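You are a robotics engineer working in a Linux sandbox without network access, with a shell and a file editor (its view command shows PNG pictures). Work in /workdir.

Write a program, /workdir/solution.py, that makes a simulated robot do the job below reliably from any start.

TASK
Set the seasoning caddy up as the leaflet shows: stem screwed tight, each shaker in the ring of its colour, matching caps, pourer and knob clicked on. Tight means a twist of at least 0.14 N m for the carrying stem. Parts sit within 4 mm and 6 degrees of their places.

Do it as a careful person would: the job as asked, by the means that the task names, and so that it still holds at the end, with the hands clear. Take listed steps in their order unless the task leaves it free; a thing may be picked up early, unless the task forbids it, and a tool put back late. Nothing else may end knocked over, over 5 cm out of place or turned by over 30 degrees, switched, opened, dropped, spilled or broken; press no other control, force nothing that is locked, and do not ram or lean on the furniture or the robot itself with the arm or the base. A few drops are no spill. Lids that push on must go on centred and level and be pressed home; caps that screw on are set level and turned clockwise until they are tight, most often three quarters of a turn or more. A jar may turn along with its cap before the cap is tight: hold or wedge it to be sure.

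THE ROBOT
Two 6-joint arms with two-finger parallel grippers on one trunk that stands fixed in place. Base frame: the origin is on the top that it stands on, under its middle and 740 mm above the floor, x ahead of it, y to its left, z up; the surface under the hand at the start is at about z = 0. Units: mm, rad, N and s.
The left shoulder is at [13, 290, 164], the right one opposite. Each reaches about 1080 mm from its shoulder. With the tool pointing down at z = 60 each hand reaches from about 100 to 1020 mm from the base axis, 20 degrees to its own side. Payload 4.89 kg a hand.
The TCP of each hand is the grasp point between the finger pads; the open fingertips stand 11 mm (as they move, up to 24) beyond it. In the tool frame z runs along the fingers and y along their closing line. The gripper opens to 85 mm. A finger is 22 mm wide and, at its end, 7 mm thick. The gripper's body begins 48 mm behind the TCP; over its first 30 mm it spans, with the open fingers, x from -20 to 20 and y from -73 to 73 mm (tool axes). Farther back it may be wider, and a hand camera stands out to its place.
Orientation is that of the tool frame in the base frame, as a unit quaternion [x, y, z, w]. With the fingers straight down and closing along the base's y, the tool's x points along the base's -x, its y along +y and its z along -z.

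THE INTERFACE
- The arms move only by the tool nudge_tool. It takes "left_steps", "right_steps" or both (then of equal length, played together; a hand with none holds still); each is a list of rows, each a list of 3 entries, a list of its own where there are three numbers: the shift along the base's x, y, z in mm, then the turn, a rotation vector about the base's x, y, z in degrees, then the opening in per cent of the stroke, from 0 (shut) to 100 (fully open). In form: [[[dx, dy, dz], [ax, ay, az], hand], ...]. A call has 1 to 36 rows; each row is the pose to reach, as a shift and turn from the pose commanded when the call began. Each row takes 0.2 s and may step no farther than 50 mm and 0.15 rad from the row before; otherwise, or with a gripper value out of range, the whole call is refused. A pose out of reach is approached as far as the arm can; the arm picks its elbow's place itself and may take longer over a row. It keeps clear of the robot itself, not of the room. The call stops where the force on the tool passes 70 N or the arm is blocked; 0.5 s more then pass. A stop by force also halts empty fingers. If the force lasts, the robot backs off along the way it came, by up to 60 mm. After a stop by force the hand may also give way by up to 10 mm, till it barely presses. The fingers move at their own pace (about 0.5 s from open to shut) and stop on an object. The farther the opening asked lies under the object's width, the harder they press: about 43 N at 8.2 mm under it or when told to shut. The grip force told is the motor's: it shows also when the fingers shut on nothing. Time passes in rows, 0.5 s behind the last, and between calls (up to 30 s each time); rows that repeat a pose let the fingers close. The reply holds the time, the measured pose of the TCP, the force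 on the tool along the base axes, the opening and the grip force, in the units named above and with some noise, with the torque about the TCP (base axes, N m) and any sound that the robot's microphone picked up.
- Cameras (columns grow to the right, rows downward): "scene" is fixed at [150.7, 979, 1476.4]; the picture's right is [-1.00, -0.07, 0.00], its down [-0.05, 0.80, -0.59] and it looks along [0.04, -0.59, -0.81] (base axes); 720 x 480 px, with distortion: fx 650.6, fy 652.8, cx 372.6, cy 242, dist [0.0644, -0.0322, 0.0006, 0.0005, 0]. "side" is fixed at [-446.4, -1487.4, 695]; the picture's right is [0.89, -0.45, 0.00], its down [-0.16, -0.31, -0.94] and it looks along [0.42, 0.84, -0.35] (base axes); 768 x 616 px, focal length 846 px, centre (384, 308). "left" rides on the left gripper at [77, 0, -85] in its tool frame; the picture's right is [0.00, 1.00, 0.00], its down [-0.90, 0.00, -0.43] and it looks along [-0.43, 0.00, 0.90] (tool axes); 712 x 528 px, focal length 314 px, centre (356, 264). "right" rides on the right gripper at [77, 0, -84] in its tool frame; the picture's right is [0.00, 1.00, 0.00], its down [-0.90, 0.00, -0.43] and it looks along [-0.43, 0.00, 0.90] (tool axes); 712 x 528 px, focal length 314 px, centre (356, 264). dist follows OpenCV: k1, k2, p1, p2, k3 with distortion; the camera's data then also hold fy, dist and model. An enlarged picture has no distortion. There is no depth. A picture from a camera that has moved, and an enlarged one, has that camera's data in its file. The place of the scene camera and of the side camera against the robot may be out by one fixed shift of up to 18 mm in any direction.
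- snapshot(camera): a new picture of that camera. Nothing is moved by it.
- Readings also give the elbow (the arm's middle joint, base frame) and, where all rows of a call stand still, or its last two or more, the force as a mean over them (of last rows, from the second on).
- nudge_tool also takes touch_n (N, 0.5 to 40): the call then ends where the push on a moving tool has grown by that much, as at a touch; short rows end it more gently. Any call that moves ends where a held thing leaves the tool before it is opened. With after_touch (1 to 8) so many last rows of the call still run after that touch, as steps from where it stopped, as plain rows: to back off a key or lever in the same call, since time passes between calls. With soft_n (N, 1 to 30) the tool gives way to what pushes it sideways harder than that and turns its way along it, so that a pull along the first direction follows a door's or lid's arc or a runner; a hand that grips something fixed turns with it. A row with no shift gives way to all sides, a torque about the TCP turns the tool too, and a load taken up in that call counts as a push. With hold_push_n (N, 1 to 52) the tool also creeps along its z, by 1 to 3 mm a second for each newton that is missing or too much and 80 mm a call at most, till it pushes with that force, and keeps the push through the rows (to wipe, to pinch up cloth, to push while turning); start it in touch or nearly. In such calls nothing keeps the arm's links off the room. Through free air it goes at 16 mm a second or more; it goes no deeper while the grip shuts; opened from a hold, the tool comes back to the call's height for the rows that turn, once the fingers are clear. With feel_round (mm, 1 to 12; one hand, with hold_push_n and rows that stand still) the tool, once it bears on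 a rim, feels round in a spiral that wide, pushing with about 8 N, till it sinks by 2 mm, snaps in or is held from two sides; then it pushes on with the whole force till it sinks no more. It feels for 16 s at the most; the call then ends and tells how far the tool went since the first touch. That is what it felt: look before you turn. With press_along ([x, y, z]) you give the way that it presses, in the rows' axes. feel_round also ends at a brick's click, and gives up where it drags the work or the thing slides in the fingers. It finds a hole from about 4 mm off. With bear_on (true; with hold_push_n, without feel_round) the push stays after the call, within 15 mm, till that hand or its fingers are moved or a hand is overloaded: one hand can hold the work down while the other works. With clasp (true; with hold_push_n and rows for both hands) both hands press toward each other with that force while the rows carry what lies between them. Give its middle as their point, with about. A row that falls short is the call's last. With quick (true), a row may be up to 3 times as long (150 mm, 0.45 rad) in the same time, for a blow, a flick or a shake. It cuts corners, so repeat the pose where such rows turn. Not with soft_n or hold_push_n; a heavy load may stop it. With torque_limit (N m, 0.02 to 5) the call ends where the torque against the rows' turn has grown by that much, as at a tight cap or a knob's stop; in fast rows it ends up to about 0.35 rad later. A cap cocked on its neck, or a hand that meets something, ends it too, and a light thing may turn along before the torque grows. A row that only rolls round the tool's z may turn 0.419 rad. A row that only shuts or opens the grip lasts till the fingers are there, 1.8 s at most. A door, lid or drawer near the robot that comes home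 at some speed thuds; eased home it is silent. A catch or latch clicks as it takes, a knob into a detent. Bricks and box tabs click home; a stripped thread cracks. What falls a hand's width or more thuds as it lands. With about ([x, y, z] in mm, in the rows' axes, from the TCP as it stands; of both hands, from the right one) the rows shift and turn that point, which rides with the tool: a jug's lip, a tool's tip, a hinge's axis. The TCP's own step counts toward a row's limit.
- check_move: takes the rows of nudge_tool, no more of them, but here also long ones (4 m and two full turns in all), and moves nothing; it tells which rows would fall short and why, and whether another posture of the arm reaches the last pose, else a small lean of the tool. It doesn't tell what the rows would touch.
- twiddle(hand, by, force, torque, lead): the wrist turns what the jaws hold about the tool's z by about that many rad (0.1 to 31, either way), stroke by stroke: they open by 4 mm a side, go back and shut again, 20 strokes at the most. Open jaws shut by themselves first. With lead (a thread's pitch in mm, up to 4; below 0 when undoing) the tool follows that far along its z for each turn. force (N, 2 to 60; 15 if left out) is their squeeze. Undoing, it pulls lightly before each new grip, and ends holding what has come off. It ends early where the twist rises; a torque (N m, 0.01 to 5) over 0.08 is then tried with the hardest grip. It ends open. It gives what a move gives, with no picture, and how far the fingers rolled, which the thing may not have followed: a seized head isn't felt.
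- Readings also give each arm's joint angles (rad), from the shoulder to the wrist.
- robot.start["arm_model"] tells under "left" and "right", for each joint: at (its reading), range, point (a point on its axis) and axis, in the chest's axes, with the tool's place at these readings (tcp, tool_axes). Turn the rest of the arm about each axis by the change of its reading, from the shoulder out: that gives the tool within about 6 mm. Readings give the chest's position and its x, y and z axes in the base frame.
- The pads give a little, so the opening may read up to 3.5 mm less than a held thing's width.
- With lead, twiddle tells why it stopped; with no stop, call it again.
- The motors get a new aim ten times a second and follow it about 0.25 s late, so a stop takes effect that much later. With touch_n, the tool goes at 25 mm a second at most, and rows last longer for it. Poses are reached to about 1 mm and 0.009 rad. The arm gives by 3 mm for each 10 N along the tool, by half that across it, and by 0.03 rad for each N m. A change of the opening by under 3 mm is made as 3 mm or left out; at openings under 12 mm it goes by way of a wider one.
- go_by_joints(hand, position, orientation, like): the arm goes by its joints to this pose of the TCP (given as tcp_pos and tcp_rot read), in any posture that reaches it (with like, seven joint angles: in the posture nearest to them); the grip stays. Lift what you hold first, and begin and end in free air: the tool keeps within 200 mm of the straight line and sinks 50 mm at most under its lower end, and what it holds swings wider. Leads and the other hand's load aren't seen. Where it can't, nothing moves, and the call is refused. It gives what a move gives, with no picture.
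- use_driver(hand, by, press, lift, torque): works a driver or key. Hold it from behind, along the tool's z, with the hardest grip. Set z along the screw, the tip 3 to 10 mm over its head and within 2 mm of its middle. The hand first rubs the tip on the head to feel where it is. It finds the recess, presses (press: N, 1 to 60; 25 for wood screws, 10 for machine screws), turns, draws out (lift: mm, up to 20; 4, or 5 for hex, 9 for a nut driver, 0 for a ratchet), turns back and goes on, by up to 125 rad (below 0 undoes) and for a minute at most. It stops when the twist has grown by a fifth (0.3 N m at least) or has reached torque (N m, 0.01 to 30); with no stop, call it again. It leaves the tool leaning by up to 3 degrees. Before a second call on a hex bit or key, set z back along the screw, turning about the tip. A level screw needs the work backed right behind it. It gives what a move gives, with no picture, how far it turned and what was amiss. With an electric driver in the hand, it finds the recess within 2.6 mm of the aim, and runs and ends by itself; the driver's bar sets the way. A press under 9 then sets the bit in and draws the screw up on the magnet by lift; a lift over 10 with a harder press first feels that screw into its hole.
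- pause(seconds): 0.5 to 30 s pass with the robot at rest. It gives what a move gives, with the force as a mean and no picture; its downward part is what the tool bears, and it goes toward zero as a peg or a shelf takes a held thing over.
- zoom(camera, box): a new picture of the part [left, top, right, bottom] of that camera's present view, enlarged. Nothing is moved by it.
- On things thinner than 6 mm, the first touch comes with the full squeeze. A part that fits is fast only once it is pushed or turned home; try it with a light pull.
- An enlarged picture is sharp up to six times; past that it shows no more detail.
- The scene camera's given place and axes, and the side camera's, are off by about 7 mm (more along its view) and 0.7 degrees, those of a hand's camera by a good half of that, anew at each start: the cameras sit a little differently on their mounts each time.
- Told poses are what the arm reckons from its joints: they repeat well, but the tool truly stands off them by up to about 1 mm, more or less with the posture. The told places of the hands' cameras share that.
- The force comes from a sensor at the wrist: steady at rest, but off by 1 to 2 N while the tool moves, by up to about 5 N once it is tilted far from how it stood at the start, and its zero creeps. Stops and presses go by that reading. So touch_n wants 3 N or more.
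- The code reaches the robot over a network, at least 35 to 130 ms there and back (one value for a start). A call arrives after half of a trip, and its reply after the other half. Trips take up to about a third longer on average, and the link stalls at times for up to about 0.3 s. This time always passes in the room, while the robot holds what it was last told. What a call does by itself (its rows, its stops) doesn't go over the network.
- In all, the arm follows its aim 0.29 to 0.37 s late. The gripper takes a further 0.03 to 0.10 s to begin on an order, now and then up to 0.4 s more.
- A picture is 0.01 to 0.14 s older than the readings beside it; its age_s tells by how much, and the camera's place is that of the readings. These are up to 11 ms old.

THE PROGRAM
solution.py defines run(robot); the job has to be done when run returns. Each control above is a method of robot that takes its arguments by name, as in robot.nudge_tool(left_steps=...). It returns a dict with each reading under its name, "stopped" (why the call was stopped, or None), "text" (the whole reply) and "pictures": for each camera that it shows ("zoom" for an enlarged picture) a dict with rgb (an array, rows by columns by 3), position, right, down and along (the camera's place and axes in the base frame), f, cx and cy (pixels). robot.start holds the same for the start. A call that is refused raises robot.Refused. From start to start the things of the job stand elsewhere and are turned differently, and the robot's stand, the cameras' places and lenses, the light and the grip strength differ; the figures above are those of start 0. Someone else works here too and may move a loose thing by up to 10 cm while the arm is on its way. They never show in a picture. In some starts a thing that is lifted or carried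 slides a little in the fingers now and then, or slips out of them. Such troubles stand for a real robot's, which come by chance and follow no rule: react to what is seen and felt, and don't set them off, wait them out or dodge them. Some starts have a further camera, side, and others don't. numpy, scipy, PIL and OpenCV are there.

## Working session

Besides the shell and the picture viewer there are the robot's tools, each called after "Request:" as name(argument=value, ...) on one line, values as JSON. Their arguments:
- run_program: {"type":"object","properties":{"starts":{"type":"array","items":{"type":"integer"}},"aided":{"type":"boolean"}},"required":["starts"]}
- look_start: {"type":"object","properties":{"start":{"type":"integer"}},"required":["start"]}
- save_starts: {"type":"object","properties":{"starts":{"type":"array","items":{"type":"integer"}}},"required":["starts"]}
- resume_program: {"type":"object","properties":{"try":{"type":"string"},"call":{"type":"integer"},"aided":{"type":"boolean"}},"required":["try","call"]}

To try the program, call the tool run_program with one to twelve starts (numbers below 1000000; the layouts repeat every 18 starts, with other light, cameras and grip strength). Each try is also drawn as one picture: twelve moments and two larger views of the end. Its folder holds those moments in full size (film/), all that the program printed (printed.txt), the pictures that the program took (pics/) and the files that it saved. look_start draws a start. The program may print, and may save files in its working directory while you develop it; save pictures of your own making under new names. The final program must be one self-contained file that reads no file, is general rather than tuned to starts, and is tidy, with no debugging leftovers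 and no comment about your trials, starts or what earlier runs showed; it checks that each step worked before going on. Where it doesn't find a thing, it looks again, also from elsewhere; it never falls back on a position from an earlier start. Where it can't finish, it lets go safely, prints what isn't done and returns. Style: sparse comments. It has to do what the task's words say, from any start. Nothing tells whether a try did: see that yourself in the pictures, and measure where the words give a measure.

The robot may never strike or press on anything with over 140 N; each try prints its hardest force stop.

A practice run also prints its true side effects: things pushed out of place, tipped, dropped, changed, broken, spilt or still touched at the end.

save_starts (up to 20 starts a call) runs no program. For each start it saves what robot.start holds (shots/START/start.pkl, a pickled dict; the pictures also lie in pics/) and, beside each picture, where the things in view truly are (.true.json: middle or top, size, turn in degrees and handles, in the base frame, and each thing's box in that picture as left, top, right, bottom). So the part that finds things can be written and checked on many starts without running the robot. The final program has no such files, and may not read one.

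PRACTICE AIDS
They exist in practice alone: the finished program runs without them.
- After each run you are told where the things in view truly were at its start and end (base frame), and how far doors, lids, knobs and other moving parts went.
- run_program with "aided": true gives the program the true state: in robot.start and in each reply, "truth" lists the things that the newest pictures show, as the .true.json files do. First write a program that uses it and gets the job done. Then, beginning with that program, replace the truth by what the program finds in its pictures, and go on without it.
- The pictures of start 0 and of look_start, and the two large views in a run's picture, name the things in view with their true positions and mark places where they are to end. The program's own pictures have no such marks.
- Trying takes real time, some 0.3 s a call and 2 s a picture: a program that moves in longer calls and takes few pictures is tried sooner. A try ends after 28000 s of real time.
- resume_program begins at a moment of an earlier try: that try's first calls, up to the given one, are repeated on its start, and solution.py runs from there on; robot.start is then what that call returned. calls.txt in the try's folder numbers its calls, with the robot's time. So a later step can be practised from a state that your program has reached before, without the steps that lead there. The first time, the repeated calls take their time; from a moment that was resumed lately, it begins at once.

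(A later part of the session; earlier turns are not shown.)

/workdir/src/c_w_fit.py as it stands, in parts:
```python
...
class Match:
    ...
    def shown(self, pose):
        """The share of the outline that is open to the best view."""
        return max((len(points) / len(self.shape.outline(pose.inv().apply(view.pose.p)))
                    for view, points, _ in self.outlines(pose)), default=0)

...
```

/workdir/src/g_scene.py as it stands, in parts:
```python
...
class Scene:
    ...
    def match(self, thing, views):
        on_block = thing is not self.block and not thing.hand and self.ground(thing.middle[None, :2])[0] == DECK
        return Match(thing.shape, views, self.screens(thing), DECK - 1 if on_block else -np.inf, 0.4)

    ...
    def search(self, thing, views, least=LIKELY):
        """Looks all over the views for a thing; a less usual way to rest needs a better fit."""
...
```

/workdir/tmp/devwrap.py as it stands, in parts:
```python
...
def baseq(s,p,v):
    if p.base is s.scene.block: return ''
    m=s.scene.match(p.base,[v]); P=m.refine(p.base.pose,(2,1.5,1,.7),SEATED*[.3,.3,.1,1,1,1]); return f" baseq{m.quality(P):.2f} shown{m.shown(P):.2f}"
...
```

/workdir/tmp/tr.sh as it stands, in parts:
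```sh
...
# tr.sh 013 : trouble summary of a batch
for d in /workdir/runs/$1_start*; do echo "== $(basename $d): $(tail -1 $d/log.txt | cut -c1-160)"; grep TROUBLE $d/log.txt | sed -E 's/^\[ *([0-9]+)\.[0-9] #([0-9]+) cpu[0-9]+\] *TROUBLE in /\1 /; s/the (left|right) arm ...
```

```bash
cd /workdir && grep -h "~ block" runs/013_start*/log.txt | awk '{for(i=1;i<=NF;i++) if($i ~ /^q0/) print $i}' | sort | uniq -c | tr '\n' ' '; echo; grep -B3 "block is not where" runs/013_start*/log.txt | grep "~ block" | sed -E 's/runs.013_//; s/.log.txt//; s/ cpu[0-9]+//; s/ +/ /g'; echo; python3 - <<'E'
import glob,re,collections
B=collections.defaultdict(list); Sg=collections.defaultdict(list)
for f in sorted(glob.glob('/workdir/runs/013_start*/log.txt')):
    ctx=''
    for l in open(f):
        m=re.match(r'\[ *([\d.]+) #(\d+) cpu\d+\] (\w+) ',l)
        if m and m[3] in('pick','place','hand_over','press','seek','set_down','review'): ctx=m[3]; last=l[m.end():].strip()
        m=re.search(r'#(\d+).*~ ([a-z ]+) q([\d.]+) d\[(.*)\] ([\d.]+)deg',l)
        if m and ctx in('place','hand_over') and m[2]==last and (float(m[5])>6 or max(abs(float(x)) for x in m[4].split())>4): print(f[18:25],ctx,m[0][:4],m[2],m[3],m[4],m[5])
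        m=re.search(r'aim ([a-z ]+) goal.*baseq([\d.]+) shown([\d.]+)',l)
        if m: B[m[1].split()[-1]].append((float(m[2]),float(m[3])))
        m=re.search(r'sighting ([a-z ]+) q([\d.]+) (\w+) views(\d)',l)
        if m: Sg[m[1].split()[-1],ctx=='review'].append((float(m[2]),m[3][0],int(m[4])))
for k,v in B.items(): print(k,sorted(v)[:5])
for k,v in Sg.items(): print(k,len(v),sorted(v)[:4],'notwell',sum(x[1]=='F' for x in v))
E
```

```text
      1 q0.18       2 q0.19       1 q0.23       1 q0.25       1 q0.26       1 q0.29       1 q0.33       1 q0.34       2 q0.36       1 q0.37       1 q0.38       1 q0.79       1 q0.81 
start36-[ 527.8 #240] ~ block q0.23 d[-0.1 -0.2 -0. ] 0.0deg
start38-[ 355.0 #118] ~ block q0.18 d[-0.3 -0.6 0. ] 0.0deg
start43-[ 688.5 #346] ~ block q0.29 d[-0.3 0.1 0. ] 0.0deg
start46-[ 128.1 #58] ~ block q0.26 d[ 0.8 -1. 0. ] 0.0deg
start46-[ 143.8 #67] ~ block q0.19 d[-0.3 -0.3 0. ] 0.0deg
start46-[ 168.3 #81] ~ block q0.25 d[-0.2 0.1 0. ] 0.0deg
start50-[ 435.8 #176] ~ block q0.19 d[-0.4 0. -0. ] 0.0deg

start36 place #123 black shaker 0.23  0.2  1.  18.  5.0
start36 place #126 black shaker 0.27  4.1 -0.2  1.3 6.0
start36 place #126 black shaker 0.27  4.1 -0.2  1.3 6.0
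start36 place #216 blue shaker 0.40 -1.5 -1.1 -7.9 25.4
start36 place #218 blue shaker 0.64 -1.7  0.2  8.  25.2
start36 place #220 blue shaker 0.41 -1.5 -1.2 -8.  25.3
start36 hand_over #221 blue shaker 0.41 1.7 1.8 9.1 25.6
start36 place #238 blue shaker 0.33 -1.7 -3.8 -9.3 26.0
start36 place #238 blue shaker 0.34  -3.1  -5.7 -14.1 26.0
start36 place #250 blue shaker 0.40  0.4  1.7 -4.1 3.2
start36 place #252 blue shaker 0.42  0.4 -0.1 -5.2 0.8
start36 place #330 blue shaker 0.47 -1.  -1.5 -4.6 3.5
start36 place #482 blue cap 0.55 -1.   0.6  8.8 0.9
start38 place #350 blue cap 0.67 1.  0.2 4.1 0.5
start38 place #459 scoop 0.69 -1.  -0.8  6.3 7.7
start43 place #188 blue shaker 0.44 -0.1  0.8 -3.  23.2
start43 place #198 blue shaker 0.65 -1.5 -1.2  2.4 23.3
start43 place #200 blue shaker 0.44  0.2  1.3 -2.4 22.9
start43 place #204 blue shaker 0.65 -1.4 -1.4  1.  24.3
start46 place #244 blue shaker 0.42  0.2  1.9 -1.1 22.7
start46 place #246 blue shaker 0.62  1.4  0.6 -1.8 24.3
start46 place #248 blue shaker 0.38  1.7 -1.3 -7.9 25.7
start46 place #268 blue shaker 0.37  1.6 -1.4 -7.8 25.6
start46 place #270 blue shaker 0.60 1.8 0.8 8.1 25.8
start46 place #272 blue shaker 0.25 -3.2 -8.5 15.6 24.6
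start46 place #306 blue shaker 0.44  0.   0.9 -3.7 24.7
start46 place #308 blue shaker 0.62 1.4 0.5 0.5 24.2
start46 place #310 blue shaker 0.33 -0.1 -1.9 -0.1 24.1
start47 place #81  knob 0.57 -0.  -0.2 -5.7 0.7
start47 place #193 blue shaker 0.34  0.2  0.8 -4.  23.9
start47 place #195 blue shaker 0.59 -1.6 -0.8  0.7 23.7
start47 place #197 blue shaker 0.36  0.1  0.8 -2.3 23.1
start50 place #173 blue shaker 0.41  0.4  2.5 -0.3 23.2
start50 place #186 blue shaker 0.58  0.9 -1.1 -2.4 24.0
start50 hand_over #353 cruet 0.53 -2.5  5.7  1.6 0.8
start50 place #425 scoop 0.70 1.8 1.  5.4 8.7
knob [(0.29, 0.47), (0.29, 0.66), (0.32, 0.42), (0.35, 0.7), (0.41, 1.0)]
cap [(0.0, 0.0), (0.0, 0.0), (0.13, 0.55), (0.14, 0.57), (0.15, 0.69)]
pourer [(0.41, 0.8), (0.41, 0.85), (0.42, 0.84), (0.43, 0.8), (0.43, 0.8)]
('stem', False) 12 [(0.5, 'T', 1), (0.51, 'T', 1), (0.51, 'T', 1), (0.51, 'T', 1)] notwell 0
('knob', False) 17 [(0.59, 'T', 1), (0.59, 'T', 1), (0.61, 'T', 1), (0.62, 'T', 1)] notwell 0
('shaker', False) 49 [(0.2, 'F', 1), (0.23, 'F', 3), (0.26, 'F', 3), (0.29, 'T', 1)] notwell 3
('cap', False) 59 [(0.54, 'T', 1), (0.57, 'T', 1), (0.59, 'T', 1), (0.6, 'T', 1)] notwell 6
('cruet', False) 9 [(0.52, 'T', 1), (0.53, 'T', 1), (0.54, 'T', 1), (0.54, 'T', 1)] notwell 0
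('pourer', False) 7 [(0.42, 'T', 1), (0.44, 'T', 1), (0.47, 'T', 1), (0.48, 'T', 1)] notwell 0
('scoop', False) 6 [(0.57, 'T', 1), (0.58, 'T', 1), (0.61, 'T', 1), (0.63, 'T', 1)] notwell 0
('knob', True) 6 [(0.6, 'T', 2), (0.67, 'T', 2), (0.72, 'T', 2), (0.72, 'T', 2)] notwell 0
('cap', True) 24 [(0.4, 'T', 2), (0.51, 'T', 2), (0.53, 'T', 2), (0.53, 'T', 2)] notwell 0
('pourer', True) 6 [(0.37, 'T', 2), (0.42, 'T', 2), (0.44, 'T', 2), (0.46, 'T', 2)] notwell 0
('scoop', True) 6 [(0.57, 'T', 2), (0.58, 'F', 2), (0.59, 'F', 2), (0.6, 'F', 2)] notwell 3
```

```bash
cd /workdir; ls; wc -l src/*; cat build.sh
```

```text
__pycache__
bak
build.sh
devlib.py
pics
runs
shots
solution.py
src
start0
tmp
  106 src/a_head.py
  169 src/b_shapes.py
  165 src/c_view.py
  188 src/c_w_fit.py
  102 src/d_arm.py
  230 src/e_rig.py
   83 src/f_parts.py
  202 src/g_scene.py
  213 src/h_plan.py
  360 src/i_job.py
 1818 total
#!/bin/bash
# build.sh            -> final solution.py
# build.sh dev [code] -> with instrumentation, and extra code appended
cd /workdir
cat $(ls src/*.py | LC_ALL=C sort) > solution.py
if [ "$1" = dev ]; then cat tmp/devwrap.py >> solution.py; echo "$2" >> solution.py; fi
rm -f tmp/STOP
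python3 -m py_compile solution.py && wc -l solution.py
## 28 Dec 10:30: push ramp (Rig.push/lean/rub), draw_clear (rolling), set_down, review added; dev limits LIMIT_T/LIMIT_TRIES; batch 013 = starts 36..51
```

```bash
cd /workdir; cat src/a_head.py src/b_shapes.py src/d_arm.py
```

```text
"""Sets the seasoning caddy up in the leaflet's order: stem, knob, shakers, caps, cruet, pourer, scoop.

Parts are found by fitting their outlines to hand-camera pictures. A part that lies on its side
is passed to the other hand, which takes it by its top. Units: mm, rad, N.
"""
import itertools
from collections import namedtuple
from contextlib import suppress
from functools import cached_property, lru_cache
from operator import itemgetter

import cv2
import numpy as np
from scipy.optimize import least_squares
from scipy.spatial import cKDTree
from scipy.spatial.distance import cdist
from scipy.spatial.transform import Rotation

HANDS = ("left", "right")
OTHER = {"left": "right", "right": "left"}
X, Y, Z = np.eye(3)
DOWN = np.diag([-1.0, 1.0, -1.0])
DEG = np.pi / 180
NO_BALLS = np.zeros((0, 4))
first = itemgetter(0)


class Trouble(Exception):
    """A step did not work and has to be tried again."""


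class Pose(namedtuple("Pose", "p R")):
    def __matmul__(self, other):
        return Pose(self.R @ other.p + self.p, self.R @ other.R)

    def inv(self):
        return Pose(-self.R.T @ self.p, self.R.T)

    def apply(self, points):
        return np.asarray(points, float) @ self.R.T + self.p

    def shifted(self, by):
        return Pose(self.p + by, self.R)

    @property
    def axis(self):
        return self.R[:, 2]


def turn(vector):
    return cv2.Rodrigues(np.asarray(vector, float))[0]


def turn_vector(R):
    return Rotation.from_matrix(R).as_rotvec()


def at(point=(0, 0, 0), yaw=0.0):
    return Pose(np.array(point, float), turn(Z * yaw))


def unit(v):
    return v / np.maximum(np.linalg.norm(v, axis=-1, keepdims=True), 1e-9)


def angle(a, b):
    return np.arccos(np.clip(a @ b, -1, 1))


def swing(a, b):
    """The shortest turn that takes direction a to direction b."""
    return turn(unit(np.cross(a, b)) * angle(a, b))


def row_of(a, b, step):
    a, b = np.array(a, float), np.array(b, float)
    return np.linspace(a, b, int(np.ceil(np.linalg.norm(b - a) / step)) + 1)


def grid(*spans, step):
    lines = [np.linspace(lo, hi, int(np.ceil((hi - lo) / step)) + 1) for lo, hi in spans]
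    return np.stack(np.meshgrid(*lines, indexing="ij"), -1).reshape(-1, len(spans))


def between(a, b, share):
    return Pose(a.p + share * (b.p - a.p), turn(share * turn_vector(b.R @ a.R.T)) @ a.R)


def apart(a, b):
    """How far two poses are from each other, a degree counting as a millimetre."""
    return np.linalg.norm(a.p - b.p) + np.linalg.norm(turn_vector(a.R @ b.R.T)) / DEG


def balls(points, radius):
    points = np.atleast_2d(np.array(points, float))
    return np.c_[points, np.full(len(points), radius)]


def moved(pose, some):
    return np.c_[pose.apply(some[:, :3]), some[:, 3]]


def gap(a, b):
    return (cdist(a[:, :3], b[:, :3]) - a[:, 3:] - b[:, 3]).min()


# ---------------------------------------------------------------- shapes

def circle(radius, z, centre=(0, 0), step=2.5):
    """Rows of point and tangent round a level circle."""
    a = np.linspace(0, 2 * np.pi, max(8, int(2 * np.pi * radius / step)), endpoint=False)
    cos, sin = np.cos(a), np.sin(a)
    return np.c_[centre[0] + radius * cos, centre[1] + radius * sin, z + 0 * a, -sin, cos, 0 * a]


def stroke(a, b, step=2.5):
    """Rows of point and tangent along a straight edge."""
    points = row_of(a, b, step)
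    return np.c_[(points[1:] + points[:-1]) / 2, np.tile(unit(points[-1] - points[0]), (len(points) - 1, 1))]


class Lathe:
    """A solid of revolution about an upright axis, given by corners (height, radius)."""

    def __init__(self, *corners, centre=(0, 0)):
        self.corners, self.centre = np.array(corners, float), np.array([*centre, 0.0])
        self.heights = self.corners[:, 0] + 1e-4 * np.arange(len(corners))
        self.edges = np.vstack([circle(r, z, centre) for z, r in corners])
        slopes = [(a, b) for a, b in zip(self.corners, self.corners[1:]) if b[0] - a[0] > 2.5]
        self.flanks = np.vstack([stroke([a[1], 0, a[0]], [b[1], 0, b[0]]) for a, b in slopes])

    def radius(self, z):
        return np.interp(z, self.heights, self.corners[:, 1], left=0, right=0)

    def contains(self, points):
        x, y, z = np.moveaxis(points - self.centre, -1, 0)
        return x * x + y * y < np.maximum(self.radius(z) - 0.15, 0) ** 2

    def outline(self, eye):
        x, y, z = eye - self.centre
        r, _, height, dr, _, dz = self.flanks.T
        cos = np.tile((r + dr / dz * (z - height)) / max(np.hypot(x, y), 1e-6), 2)
        a = np.arctan2(y, x) + np.repeat([1, -1], len(r)) * np.arccos(np.clip(cos, -1, 1))
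        r, _, height, dr, _, dz = np.tile(self.flanks, (2, 1)).T
        rims = np.c_[self.centre + np.c_[r * np.cos(a), r * np.sin(a), height], dr * np.cos(a), dr * np.sin(a), dz]
        return np.vstack([self.edges, rims[np.abs(cos) < 1]])

    def skin(self, step):
        """Rows of point and outward normal."""
        path = [(self.corners[0, 0], 0), *self.corners, (self.corners[-1, 0], 0)]
        rows = []
        for a, b in zip(path, path[1:]):
            for r, _, z, dr, _, dz in stroke([a[1], 0, a[0]], [b[1], 0, b[0]], step):
                ring = circle(r, z, self.centre, step)
                rows.append(np.c_[ring[:, :3], dz * ring[:, 4], -dz * ring[:, 3], np.full(len(ring), -dr)])
        return np.vstack(rows)

    def filling(self):
        low, high = self.corners[[0, -1], 0]
        rows = []
        for z in row_of([low + 4], [high - 4], 6)[:, 0]:
            r = self.radius(z)
            size = min(r, z - low, high - z)
            middle = circle(r - size, z, self.centre, 1.5 * size)[:, :3] if r > size else self.centre + z * Z
            rows.append(balls(middle, size))
        return np.vstack(rows)


class Slab:
    """A box between two corners."""

    def __init__(self, low, high):
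        self.low, self.high = np.array(low, float), np.array(high, float)
        corners = np.array(list(itertools.product(*zip(low, high))), float)
        step = max(2.5, np.max(self.high - self.low) / 50)
        self.edges = np.vstack([stroke(a, b, step) for a, b in itertools.combinations(corners, 2)
                                if np.count_nonzero(a - b) == 1])

    def contains(self, points):
        return np.all((points > self.low + 0.02) & (points < self.high - 0.02), -1)

    def outline(self, eye):
        return self.edges

    def skin(self, step):
        rows = []
        for axis, (side, sign) in itertools.product(range(3), ((self.low, -1), (self.high, 1))):
            spans = [(side[i], side[i]) if i == axis else (self.low[i], self.high[i]) for i in range(3)]
            points = grid(*spans, step=step)
            rows.append(np.c_[points, np.tile(sign * np.eye(3)[axis], (len(points), 1))])
        return np.vstack(rows)

    def filling(self):
        size = max(np.min(self.high - self.low) / 2, np.max(self.high - self.low) / 40)
        inset = np.minimum(size, (self.high - self.low) / 2)
        return balls(grid(*zip(self.low + inset, self.high - inset), step=1.4 * size), size)


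class Shape:
    """Solids, edges drawn on them, and `paint`: (colour, lowest z, highest z) or (colour, rows of skin)."""

    def __init__(self, *solids, marks=(), paint=()):
        self.solids = solids
        self.marks = np.vstack([np.zeros((0, 6)), *marks])
        self.skin = np.vstack([solid.skin(4.0) for solid in solids])
        low, high = self.skin[:, :3].min(0), self.skin[:, :3].max(0)
        self.middle, self.size, self.top = (low + high) / 2, np.max(high - low), high[2]
        self.round = len(solids) == 1 and isinstance(solids[0], Lathe)
        self.paint = []
        for colour, *where in paint:
            z = self.skin[:, 2]
            rows = where[0] if len(where) == 1 else self.skin[(z >= where[0]) & (z <= where[1])]
            self.paint.append((colour, rows[np.random.default_rng(0).permutation(len(rows))[:160]]))
        painted = np.vstack([rows[:, :3] for _, rows in self.paint])
        self.anchor, self.spread = painted.mean(0), np.sqrt(painted.var(0).sum())
        self.grain = 1.5 if self.size < 200 else 4.0
        if self.round:
            self.anchor[:2] = 0

    @cached_property
    def balls(self):
        return np.vstack([solid.filling() for solid in self.solids])

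    def in_sight(self, rows, eye):
        rays = rows[:, None, :3] + np.geomspace(1.0, 100, 12)[:, None] * unit(eye - rows[:, :3])[:, None]
        return rows[~np.any([solid.contains(rays).any(1) for solid in self.solids], 0)]

    def outline(self, eye):
        """Rows of point and tangent along the edges that show from `eye`."""
        return self.in_sight(np.vstack([self.marks] + [solid.outline(eye) for solid in self.solids]), eye)

    def patches(self, eye):
        """For each painted colour, the points that face `eye`."""
        return [(colour, rows[(unit(eye - rows[:, :3]) * rows[:, 3:]).sum(1) > 0.3, :3]) for colour, rows in self.paint]


def level(points):
    """Rows of skin that face up."""
    return np.c_[points[:, :3], np.tile(Z, (len(points), 1))]


DECK, FLOOR = 30.0, 12.0
RINGS = {"red": (-116, 40), "black": (-48, 40), "yellow": (-116, -28), "blue": (-48, -28)}
STUD, CRUET_WELL, CUP_WELL, FOOT_WELL = (12, 20), (98, 30), (40, -42), (118, -42)

BLOCK = Shape(Slab((-150, -75, 0), (150, 75, DECK)), Lathe((32, 3), (43, 3), (44, 2), centre=STUD),
              marks=[circle(28.9, DECK, ring, 4) for ring in RINGS.values()]
              + [circle(26.05, DECK, CRUET_WELL, 4), circle(17.15, DECK, CUP_WELL, 4),
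                 circle(7.13, DECK, FOOT_WELL), circle(9, 32, STUD)],
              paint=[(colour, level(circle(26.5, DECK, ring))) for colour, ring in RINGS.items()])
STEM = Shape(Lathe((0, 8), (87, 8), (87, 12.3), (111.5, 12.3), (112, 5), (122.5, 5), (124, 3.5)),
             paint=[("metal", 0, 124)])
KNOB = Shape(Lathe((0, 12), (12, 12), (19, 19), (28, 19), (34, 12)), paint=[("brown", 0, 34)])
CRUET = Shape(Lathe((0, 23), (2, 25), (72, 25), (82, 21.5), (91, 12), (110, 12)), marks=[circle(8.3, 110)],
              paint=[("green", 0, 110)])
POURER = Shape(Lathe((0, 4.4), (4, 6.3), (16, 6.3), (16, 10.5), (27.5, 10.5), (28, 4.6), (54, 2)),
               paint=[("black", 1, 15), ("metal", 17, 54)])
SCOOP = Shape(Lathe((0.5, 15.5), (1.5, 16), (31.5, 16)), Slab((15, -5.9, 22.3), (85.8, 5.9, 31.5)),
              Lathe((0.5, 5.5), (22, 5.5), centre=(78, 0)), marks=[circle(13, 32)], paint=[("metal", 0, 32)])
LEAFLET = Shape(Slab((-210, 0, 0), (210, 297, 2)), paint=[("white", 1.5, 2)])
BOARD = Shape(Slab((-120, -120, 0), (120, 120, 8)), paint=[("white", 7.5, 8)])
PEG_BOARD = Shape(Slab((-125, -120, 0), (125, 120, 8)), Lathe((8, 2.5), (18, 2.5), centre=(-80, 70)),
                  Lathe((8, 4.5), (18, 4.5), centre=(0, 70)), Lathe((8, 10), (26, 10), centre=(80, 70)),
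                  marks=[circle(6.5, 26, (80, 70))], paint=[("white", 7.5, 8)])


def cap_shape(colour):
    return Shape(Lathe((0, 22), (14.5, 22), (16, 20.5)), paint=[(colour, 0, 16)])


def shaker_shape(colour):
    return Shape(Lathe((0, 20), (2, 22), (58, 22), (62, 18), (72, 18), (74, 16)),
                 marks=[circle(22, 28.4), circle(22, 50.4)], paint=[(colour, 30, 49), ("white", 63, 74)])


# ---------------------------------------------------------------- the robot's shape

STROKE = 85.0
UPPER_ARM, FOREARM, WRIST, TOOL, SIDESTEP = 425.0, 392.0, 100.0, 242.0, 134.0


def tip(opening):
    """How far the fingertips stand beyond the TCP; they swing on links."""
    return np.sqrt(57.0 ** 2 - (opening / 2 - 5) ** 2) - 32.3


@lru_cache(256)
def gripper_balls(opening):
    """The gripper in the tool frame, as rows of centre and radius."""
    y, z = opening / 2, tip(opening)
    knuckle = np.array([0, y + 7.7, z - 45.6])
    joint = np.array([0, 56 + 7 * min(1, opening / 45), -64 - 0.28 * opening])
    finger = [balls(grid((-7.5, 7.5), (y + 3.5, y + 3.5), (z - 34, z - 3.5), step=5.1), 3.7),
              balls(grid((-4, 4), (y + 10, y + 10), (z - 40, z - 10), step=8), 4.2)]
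    for x in (-8, 8):
        outer = knuckle + [x, 17.5, -6]
        finger += [balls(row_of(outer, joint + x * X, 10), 7.5), balls(knuckle + [x, 8, -2], 7.5),
                   balls(row_of(knuckle + x * X, [1.6 * x, 12.7, -78], 12), 7.5)]
    finger = np.vstack(finger + [balls([0, 45, -80], 14)])
    body = [balls(grid((0, 0), (-12, 12), (-64, -64), step=12), 17),
            balls(grid((0, 0), (-24, 24), (-84, -84), step=24), 21),
            balls(grid((-18, 18), (-18, 18), (-113, -113), step=18), 16),
            balls([[0, 0, -132], [0, 0, -155]], 41), balls([[81, 0, -99]], 22), balls([[53, 0, -116]], 13),
            balls([[-42, 0, -92], [-42, 0, -112]], 19)]
    return np.vstack([finger, finger * [1, -1, 1, 1]] + body)


MAST = np.vstack([balls(grid((-20, 15), (-18, 18), (20, 60), step=20), 32),
                  balls(grid((-100, 45), (-10, 10), (108, 108), step=20), 26),
                  balls(row_of((-10, 0, 110), (-170, 0, 790), 30), 35), balls((-140, 0, 910), 110)])


class Arm:
    """Kinematics of one arm in its elbow-up posture; the left arm mirrors the right one."""

    def __init__(self, start, hand):
        model = start["arm_model"][hand]
        self.mirror = np.array([1.0, -1.0 if hand == "left" else 1.0, 1.0])
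        self.origin = np.array(start["chest position"]) + model["point"][0]
        self.limits = np.delete(np.array(model["range"]), 2, 0) + [0.04, -0.04]
        self.limits[4] = 0.3, np.pi - 0.3
        foot = self.origin * [1, 1, 0]
        self.column = np.vstack([balls(foot, 78), balls(row_of(foot + 45 * Z, foot + 185 * Z, 28), 63)])

    def frames(self, q):
        heading = turn(Z * q[0])
        ahead, side = heading[:, 0], heading[:, 1]
        elbow = UPPER_ARM * (np.sin(q[1]) * ahead + np.cos(q[1]) * Z)
        wrist = elbow + FOREARM * (np.sin(q[1] + q[2]) * ahead + np.cos(q[1] + q[2]) * Z)
        pitched = heading @ turn(Y * (q[1] + q[2] - q[3]))
        R = pitched @ turn(X * (np.pi / 2 - q[4])) @ DOWN @ turn(Z * q[5])
        return side, elbow, wrist, pitched[:, 0], R

    def pose(self, q):
        side, _, wrist, link, R = self.frames(q)
        p = wrist + SIDESTEP * side + WRIST * link + TOOL * R[:, 2]
        return Pose(self.origin + p * self.mirror, R * np.outer(self.mirror, self.mirror))

    def joints(self, pose, strict=True):
        """Joint angles for a tool pose, or None where it is out of reach."""
        R = pose.R * np.outer(self.mirror, self.mirror)
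        w = (pose.p - self.origin) * self.mirror - TOOL * R[:, 2]
        out = np.hypot(w[0], w[1])
        if out < SIDESTEP + (12 if strict else 0):
            return None
        pan = np.arctan2(w[1], w[0]) - np.arcsin(SIDESTEP / out)
        R = turn(-Z * pan) @ R
        lean, pitch = np.arcsin(np.clip(-R[1, 2], -1, 1)), np.arctan2(-R[0, 2], -R[2, 2])
        spin = (turn(Y * pitch) @ turn(-X * lean) @ DOWN).T @ R
        x, z = np.sqrt(out ** 2 - SIDESTEP ** 2) - WRIST * np.cos(pitch), w[2] + WRIST * np.sin(pitch)
        bend = (x * x + z * z - UPPER_ARM ** 2 - FOREARM ** 2) / (2 * UPPER_ARM * FOREARM)
        if strict and abs(bend) > 0.96:
            return None
        bend = np.arccos(np.clip(bend, -1, 1))
        lift = np.arctan2(x, z) - np.arctan2(FOREARM * np.sin(bend), UPPER_ARM + FOREARM * np.cos(bend))
        q = np.array([pan, lift, bend, lift + bend - pitch, lean + np.pi / 2, np.arctan2(spin[1, 0], spin[0, 0])])
        inside = np.all((q >= self.limits[:, 0]) & (q <= self.limits[:, 1]))
        return q if inside or not strict else None

    def links(self, q):
        """Balls round the upper arm, the forearm and the wrist."""
        side, elbow, wrist, link, R = self.frames(q)
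        centre = wrist + SIDESTEP * side + WRIST * link

        def chain(a, b, count, radius):
            return balls(self.origin + np.linspace(a, b, count) * self.mirror, radius)

        upper = [chain(60 * side, 150 * side, 4, 63), chain(138 * side, 138 * side + 0.2 * elbow, 3, 63),
                 chain(138 * side + 0.28 * elbow, 138 * side + 0.8 * elbow, 8, 48),
                 chain(elbow, elbow + 150 * side, 5, 64)]
        fore = [chain(elbow + 7 * side, wrist + 7 * side, 13, 44)]
        hand = [chain(wrist - 12 * side, wrist + SIDESTEP * side, 6, 43),
                chain(centre - 122 * link, centre, 5, 43),
                chain(centre - 22 * R[:, 2], centre + 62 * R[:, 2], 4, 42)]
        return np.vstack(upper), np.vstack(fore), np.vstack(hand)
```

```bash
cd /workdir; cat src/e_rig.py
```

```text
# ---------------------------------------------------------------- moving and looking

WALL_X, UNSEEN_TOP, CLOTH_TOP = 725.0, 135.0, 30.0
GIVE = np.array([0.15, 0.15, 0.3])
PARKS = [(pan, lift) for lift in (-0.25, -0.6) for pan in (-0.35, -0.9, 0.15, -1.5, -2.1, -2.6, 0.7)]


class Rig:
    """Both arms, with what they hold and what stands round them."""

    def __init__(self, robot):
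        self.robot, self.reading = robot, robot.start
        self.arms = {hand: Arm(robot.start, hand) for hand in HANDS}
        self.lenses = {hand: Lens(robot.start["pictures"][hand], self.tool(hand)) for hand in HANDS}
        self.asked = dict.fromkeys(HANDS, STROKE)
        self.load = dict.fromkeys(HANDS, NO_BALLS)
        self.room, self.floor = cKDTree([[1e4, 0, 0]]), UNSEEN_TOP
        self.barred = {hand: [] for hand in HANDS}
        self.snaps = 0
        self.rng = np.random.default_rng(0)

    def tool(self, hand):
        return Pose(np.array(self.reading[hand + "_tcp_pos"], float),
                    Rotation.from_quat(self.reading[hand + "_tcp_rot"]).as_matrix())

    def joints(self, hand):
        return np.delete(self.reading[hand + "_joint angles"], 2)

    def width(self, hand):
        return self.reading[hand + "_width"]

    def force(self, hand):
        return np.array(self.reading[hand + "_force"], float)

    def hand_balls(self, hand):
        return np.vstack([gripper_balls(self.width(hand)), self.load[hand]])

    def body(self, hand, q=None, held=None):
        arm = self.arms[hand]
        q = self.joints(hand) if q is None else q
        held = self.hand_balls(hand) if held is None else held
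        return np.vstack([arm.column, *arm.links(q), moved(arm.pose(q), held)])

    def room_gap(self, some, floor):
        free = self.room.query(some[:, :3], distance_upper_bound=some[:, 3].max() + 30)[0]
        return (np.minimum(free, np.minimum(some[:, 2] - floor, WALL_X - some[:, 0])) - some[:, 3]).min()

    def clearance(self, hand, q, held, other, floor=0.0):
        """The least room round an arm at joints q; `held` rides on its tool, `other` is the other arm."""
        if q is None:
            return -np.inf
        arm = self.arms[hand]
        upper, fore, wrist = arm.links(q)
        end = moved(arm.pose(q), held)
        links = np.vstack([upper, fore, wrist])
        robot = min(gap(np.vstack([end, links]), np.vstack([other, MAST])), gap(end, np.vstack([upper, fore])),
                    gap(np.vstack([end, wrist, fore]), arm.column), gap(wrist, upper) - 10)
        return min(self.room_gap(end, floor), self.room_gap(links, 0) - 5, 2.5 * (robot - 14))

    def room_at(self, hand, pose, held):
        """The clearance at a tool pose once the other arm is out of the way."""
        return self.clearance(hand, self.arms[hand].joints(pose), held, self.arms[OTHER[hand]].column)

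    def route(self, hand, start, goal, held, other, tries=0):
        """Joint angles along a clear way from start to goal, or None."""
        arm = self.arms[hand]
        ends = [self.clearance(hand, q, held, other, self.floor) for q in (start, goal)]
        points = [arm.pose(q).p for q in (start, goal)]

        def leg(a, b):
            return np.linspace(a, b, int(np.abs((b - a) * [9, 9, 7, 4, 4, 2]).max() * 3) + 2)

        def clear(a, b):
            for q in self.rng.permutation(leg(a, b)):
                here = arm.pose(q).p
                need = min([20.0] + [c - 1 + 0.1 * np.linalg.norm(here - p) for c, p in zip(ends, points)])
                if self.clearance(hand, q, held, other, self.floor) < need:
                    return False
            return True

        def exits(q):
            pose = arm.pose(q)
            away = unit((pose.p - arm.origin) * [1, 1, 0])
            shifts = [60 * Z, 130 * Z, 80 * Z + 90 * away, 80 * Z - 90 * X, 240 * Z, 240 * Z + 120 * away]
            found = (arm.joints(pose.shifted(shift)) for shift in shifts)
            return [q] + [v for v in found if v is not None and abs(v[5] - q[5]) < 1 and clear(q, v)]

        if clear(start, goal):
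            return leg(start, goal)
        pairs = sorted(itertools.product(enumerate(exits(start)), enumerate(exits(goal))),
                       key=lambda pair: pair[0][0] + pair[1][0])
        ways = [[a, b] for (_, a), (_, b) in pairs]
        for a, b in ways[:] * (tries // len(ways)):
            via = (a + b) / 2 + self.rng.normal([0, -0.2, -0.2, 0, 0, 0], [0.4, 0.3, 0.3, 0.5, 0.3, 0.6])
            ways.append([a, np.clip(via, *arm.limits.T), b])
        for way in ways:
            if all(clear(a, b) for a, b in zip(way, way[1:])):
                stops = [start, *way, goal]
                return np.vstack([leg(a, b) for a, b in zip(stops, stops[1:])])
        return None

    def parks(self, hand):
        """Postures in which an idle arm can wait, the present one first."""
        now = self.joints(hand)
        spots = [np.array([pan, lift, 1.5 - lift, 1.5, np.pi / 2, now[5]]) for pan, lift in PARKS]
        return [now] + sorted(spots, key=lambda q: np.abs(q - now)[:2].sum())

    def call(self, control, **arguments):
        self.reading = getattr(self.robot, control)(**arguments)
        self.snaps += any(sound in str(self.reading.get("heard")) for sound in ("snap", "click"))
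        return self.reading

    def send(self, hand, poses, **options):
        origin = self.tool(hand)
        grip = float(np.clip(100 * self.asked[hand] / STROKE, 0, 100))
        rows = [[(pose.p - origin.p).tolist(), np.degrees(turn_vector(pose.R @ origin.R.T)).tolist(), grip]
                for pose in poses]
        reply = self.call("nudge_tool", **{hand + "_steps": rows}, **options)
        if len(self.load[hand]) and (self.width(hand) < self.asked[hand] + 3 or "left the tool" in str(reply["stopped"])):
            self.load[hand] = NO_BALLS
            raise Trouble("it slipped out of the fingers")
        return reply

    def follow(self, hand, path, pace=45.0, **options):
        """Moves through a list of close poses, at about `pace` mm a row."""
        steps = [max(np.linalg.norm(b.p - a.p) / pace, np.linalg.norm(turn_vector(b.R @ a.R.T)) / 0.135)
                 for a, b in zip(path, path[1:])]
        marks = np.r_[0, np.cumsum(steps)]
        rows = []
        for mark in np.linspace(0, marks[-1], int(marks[-1]) + 2)[1:]:
            i = min(np.searchsorted(marks, mark, "right") - 1, len(steps) - 1)
            rows.append(between(path[i], path[i + 1], (mark - marks[i]) / max(steps[i], 1e-9)))
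        while rows:
            origin = self.tool(hand)
            far = [np.linalg.norm(turn_vector(pose.R @ origin.R.T)) > 2.9 for pose in rows[:34]]
            count = far.index(True) if any(far) else len(far)
            reply = self.send(hand, rows[:count] + [rows[count - 1]], **options)
            rows = rows[count:]
            if reply["stopped"] or np.linalg.norm(self.tool(hand).p - (rows[0] if rows else path[-1]).p) > 60:
                break
        if not reply["stopped"] and np.linalg.norm(self.tool(hand).p - path[-1].p) > 5:
            self.barred[hand].append(path[-1])
        return reply

    def line(self, hand, goal, **options):
        return self.follow(hand, [self.tool(hand), goal], **options)

    def move(self, hand, goal, **options):
        reply = self.line(hand, goal, **options)
        if "left the tool" in str(reply["stopped"]):
            reply = self.line(hand, goal, **options)
        self.arrive(hand, goal, reply)

    def arrive(self, hand, goal, reply):
        if reply["stopped"] or np.linalg.norm(self.tool(hand).p - goal.p) > 5:
            raise Trouble(f"the {hand} arm did not arrive: {reply['stopped']}")

    def drive(self, hand, way):
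        path = [self.tool(hand)] + [self.arms[hand].pose(q) for q in way[1:]]
        self.arrive(hand, path[-1], self.follow(hand, path, pace=28.0 if len(self.load[hand]) else 45.0))

    def travel(self, hand, goal, then=(), alone=False):
        """Goes round obstacles to a pose. The other arm first makes room, also for the poses in `then`."""
        idle, held = OTHER[hand], self.hand_balls(hand)
        stops = [self.arms[hand].joints(pose) for pose in (goal, *then)]
        if stops[0] is None:
            raise Trouble("out of reach")
        stops = [q for q in stops if q is not None]
        column = self.arms[idle].column
        needs = [min(self.clearance(hand, q, held, column), 20) for q in stops]
        options = []
        for rank, park in enumerate(self.parks(idle)[:1 if alone else None]):
            other = self.body(idle, park)
            loss = max(need - self.clearance(hand, q, held, other) for q, need in zip(stops, needs))
            options.append((max(loss, 0) + 0.1 * rank, rank, park, other))
        options = [o for o in sorted(options, key=first) if o[0] < 20 or alone]
        for tries, (_, rank, park, other) in itertools.product((0, 150), options[:5]):
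            aside = self.route(idle, self.joints(idle), park, self.hand_balls(idle), self.body(hand),
                               tries) if rank else []
            way = None if aside is None else self.route(hand, self.joints(hand), stops[0], held, other, tries)
            if way is not None:
                if rank:
                    self.drive(idle, aside)
                self.drive(hand, way)
                return
        raise Trouble("no clear way")

    def settle(self, hand, goal):
        for _ in range(3):
            here = self.tool(hand)
            if np.linalg.norm(here.p - goal.p) < 0.35 and np.linalg.norm(turn_vector(here.R @ goal.R.T)) < 0.004:
                return
            self.move(hand, goal)

    def lean(self, hand, push):
        """Shifts the arm's aim by as much as the arm gives under this push."""
        tool = self.tool(hand)
        self.send(hand, [tool @ at(GIVE * (push @ tool.R))] * 3)

    def push(self, hand, force):
        """Bears down ever harder until something snaps or the force is reached, then eases off."""
        snaps, rest = self.snaps, self.force(hand)
        for _ in range(int(force / 6) + 1):
            missing = force - (self.force(hand) - rest)[2]
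            if missing < 2 or self.snaps > snaps:
                break
            self.lean(hand, -min(missing, 12) * Z)
        self.lean(hand, self.force(hand) - rest)

    def rub(self, hand, poses, force, **options):
        """Goes through some poses while bearing down, then eases off."""
        rest = self.force(hand)
        self.send(hand, poses, hold_push_n=force, press_along=[0, 0, -1], **options)
        self.lean(hand, self.force(hand) - rest)

    def grip(self, hand, opening):
        self.asked[hand] = max(opening, 0)
        self.send(hand, [self.tool(hand)] * 2)

    def zoom(self, hand, box, depth, with_load=False):
        picture = self.robot.zoom(camera=hand, box=[int(round(v)) for v in box])["pictures"]["zoom"]
        blind = [self.body(h, held=gripper_balls(self.width(h)) if with_load else None) for h in HANDS]
        return View(picture, self.lenses[hand], np.vstack(blind + [MAST]), depth)

    def look(self, hand, point, size):
        """An enlarged picture of a region `size` mm across, in which held things count as seen."""
        tool, lens = self.tool(hand), self.lenses[hand]
        return self.zoom(hand, lens.box(tool, point, size), (tool @ lens.mount).inv().apply(point)[2], True)
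```

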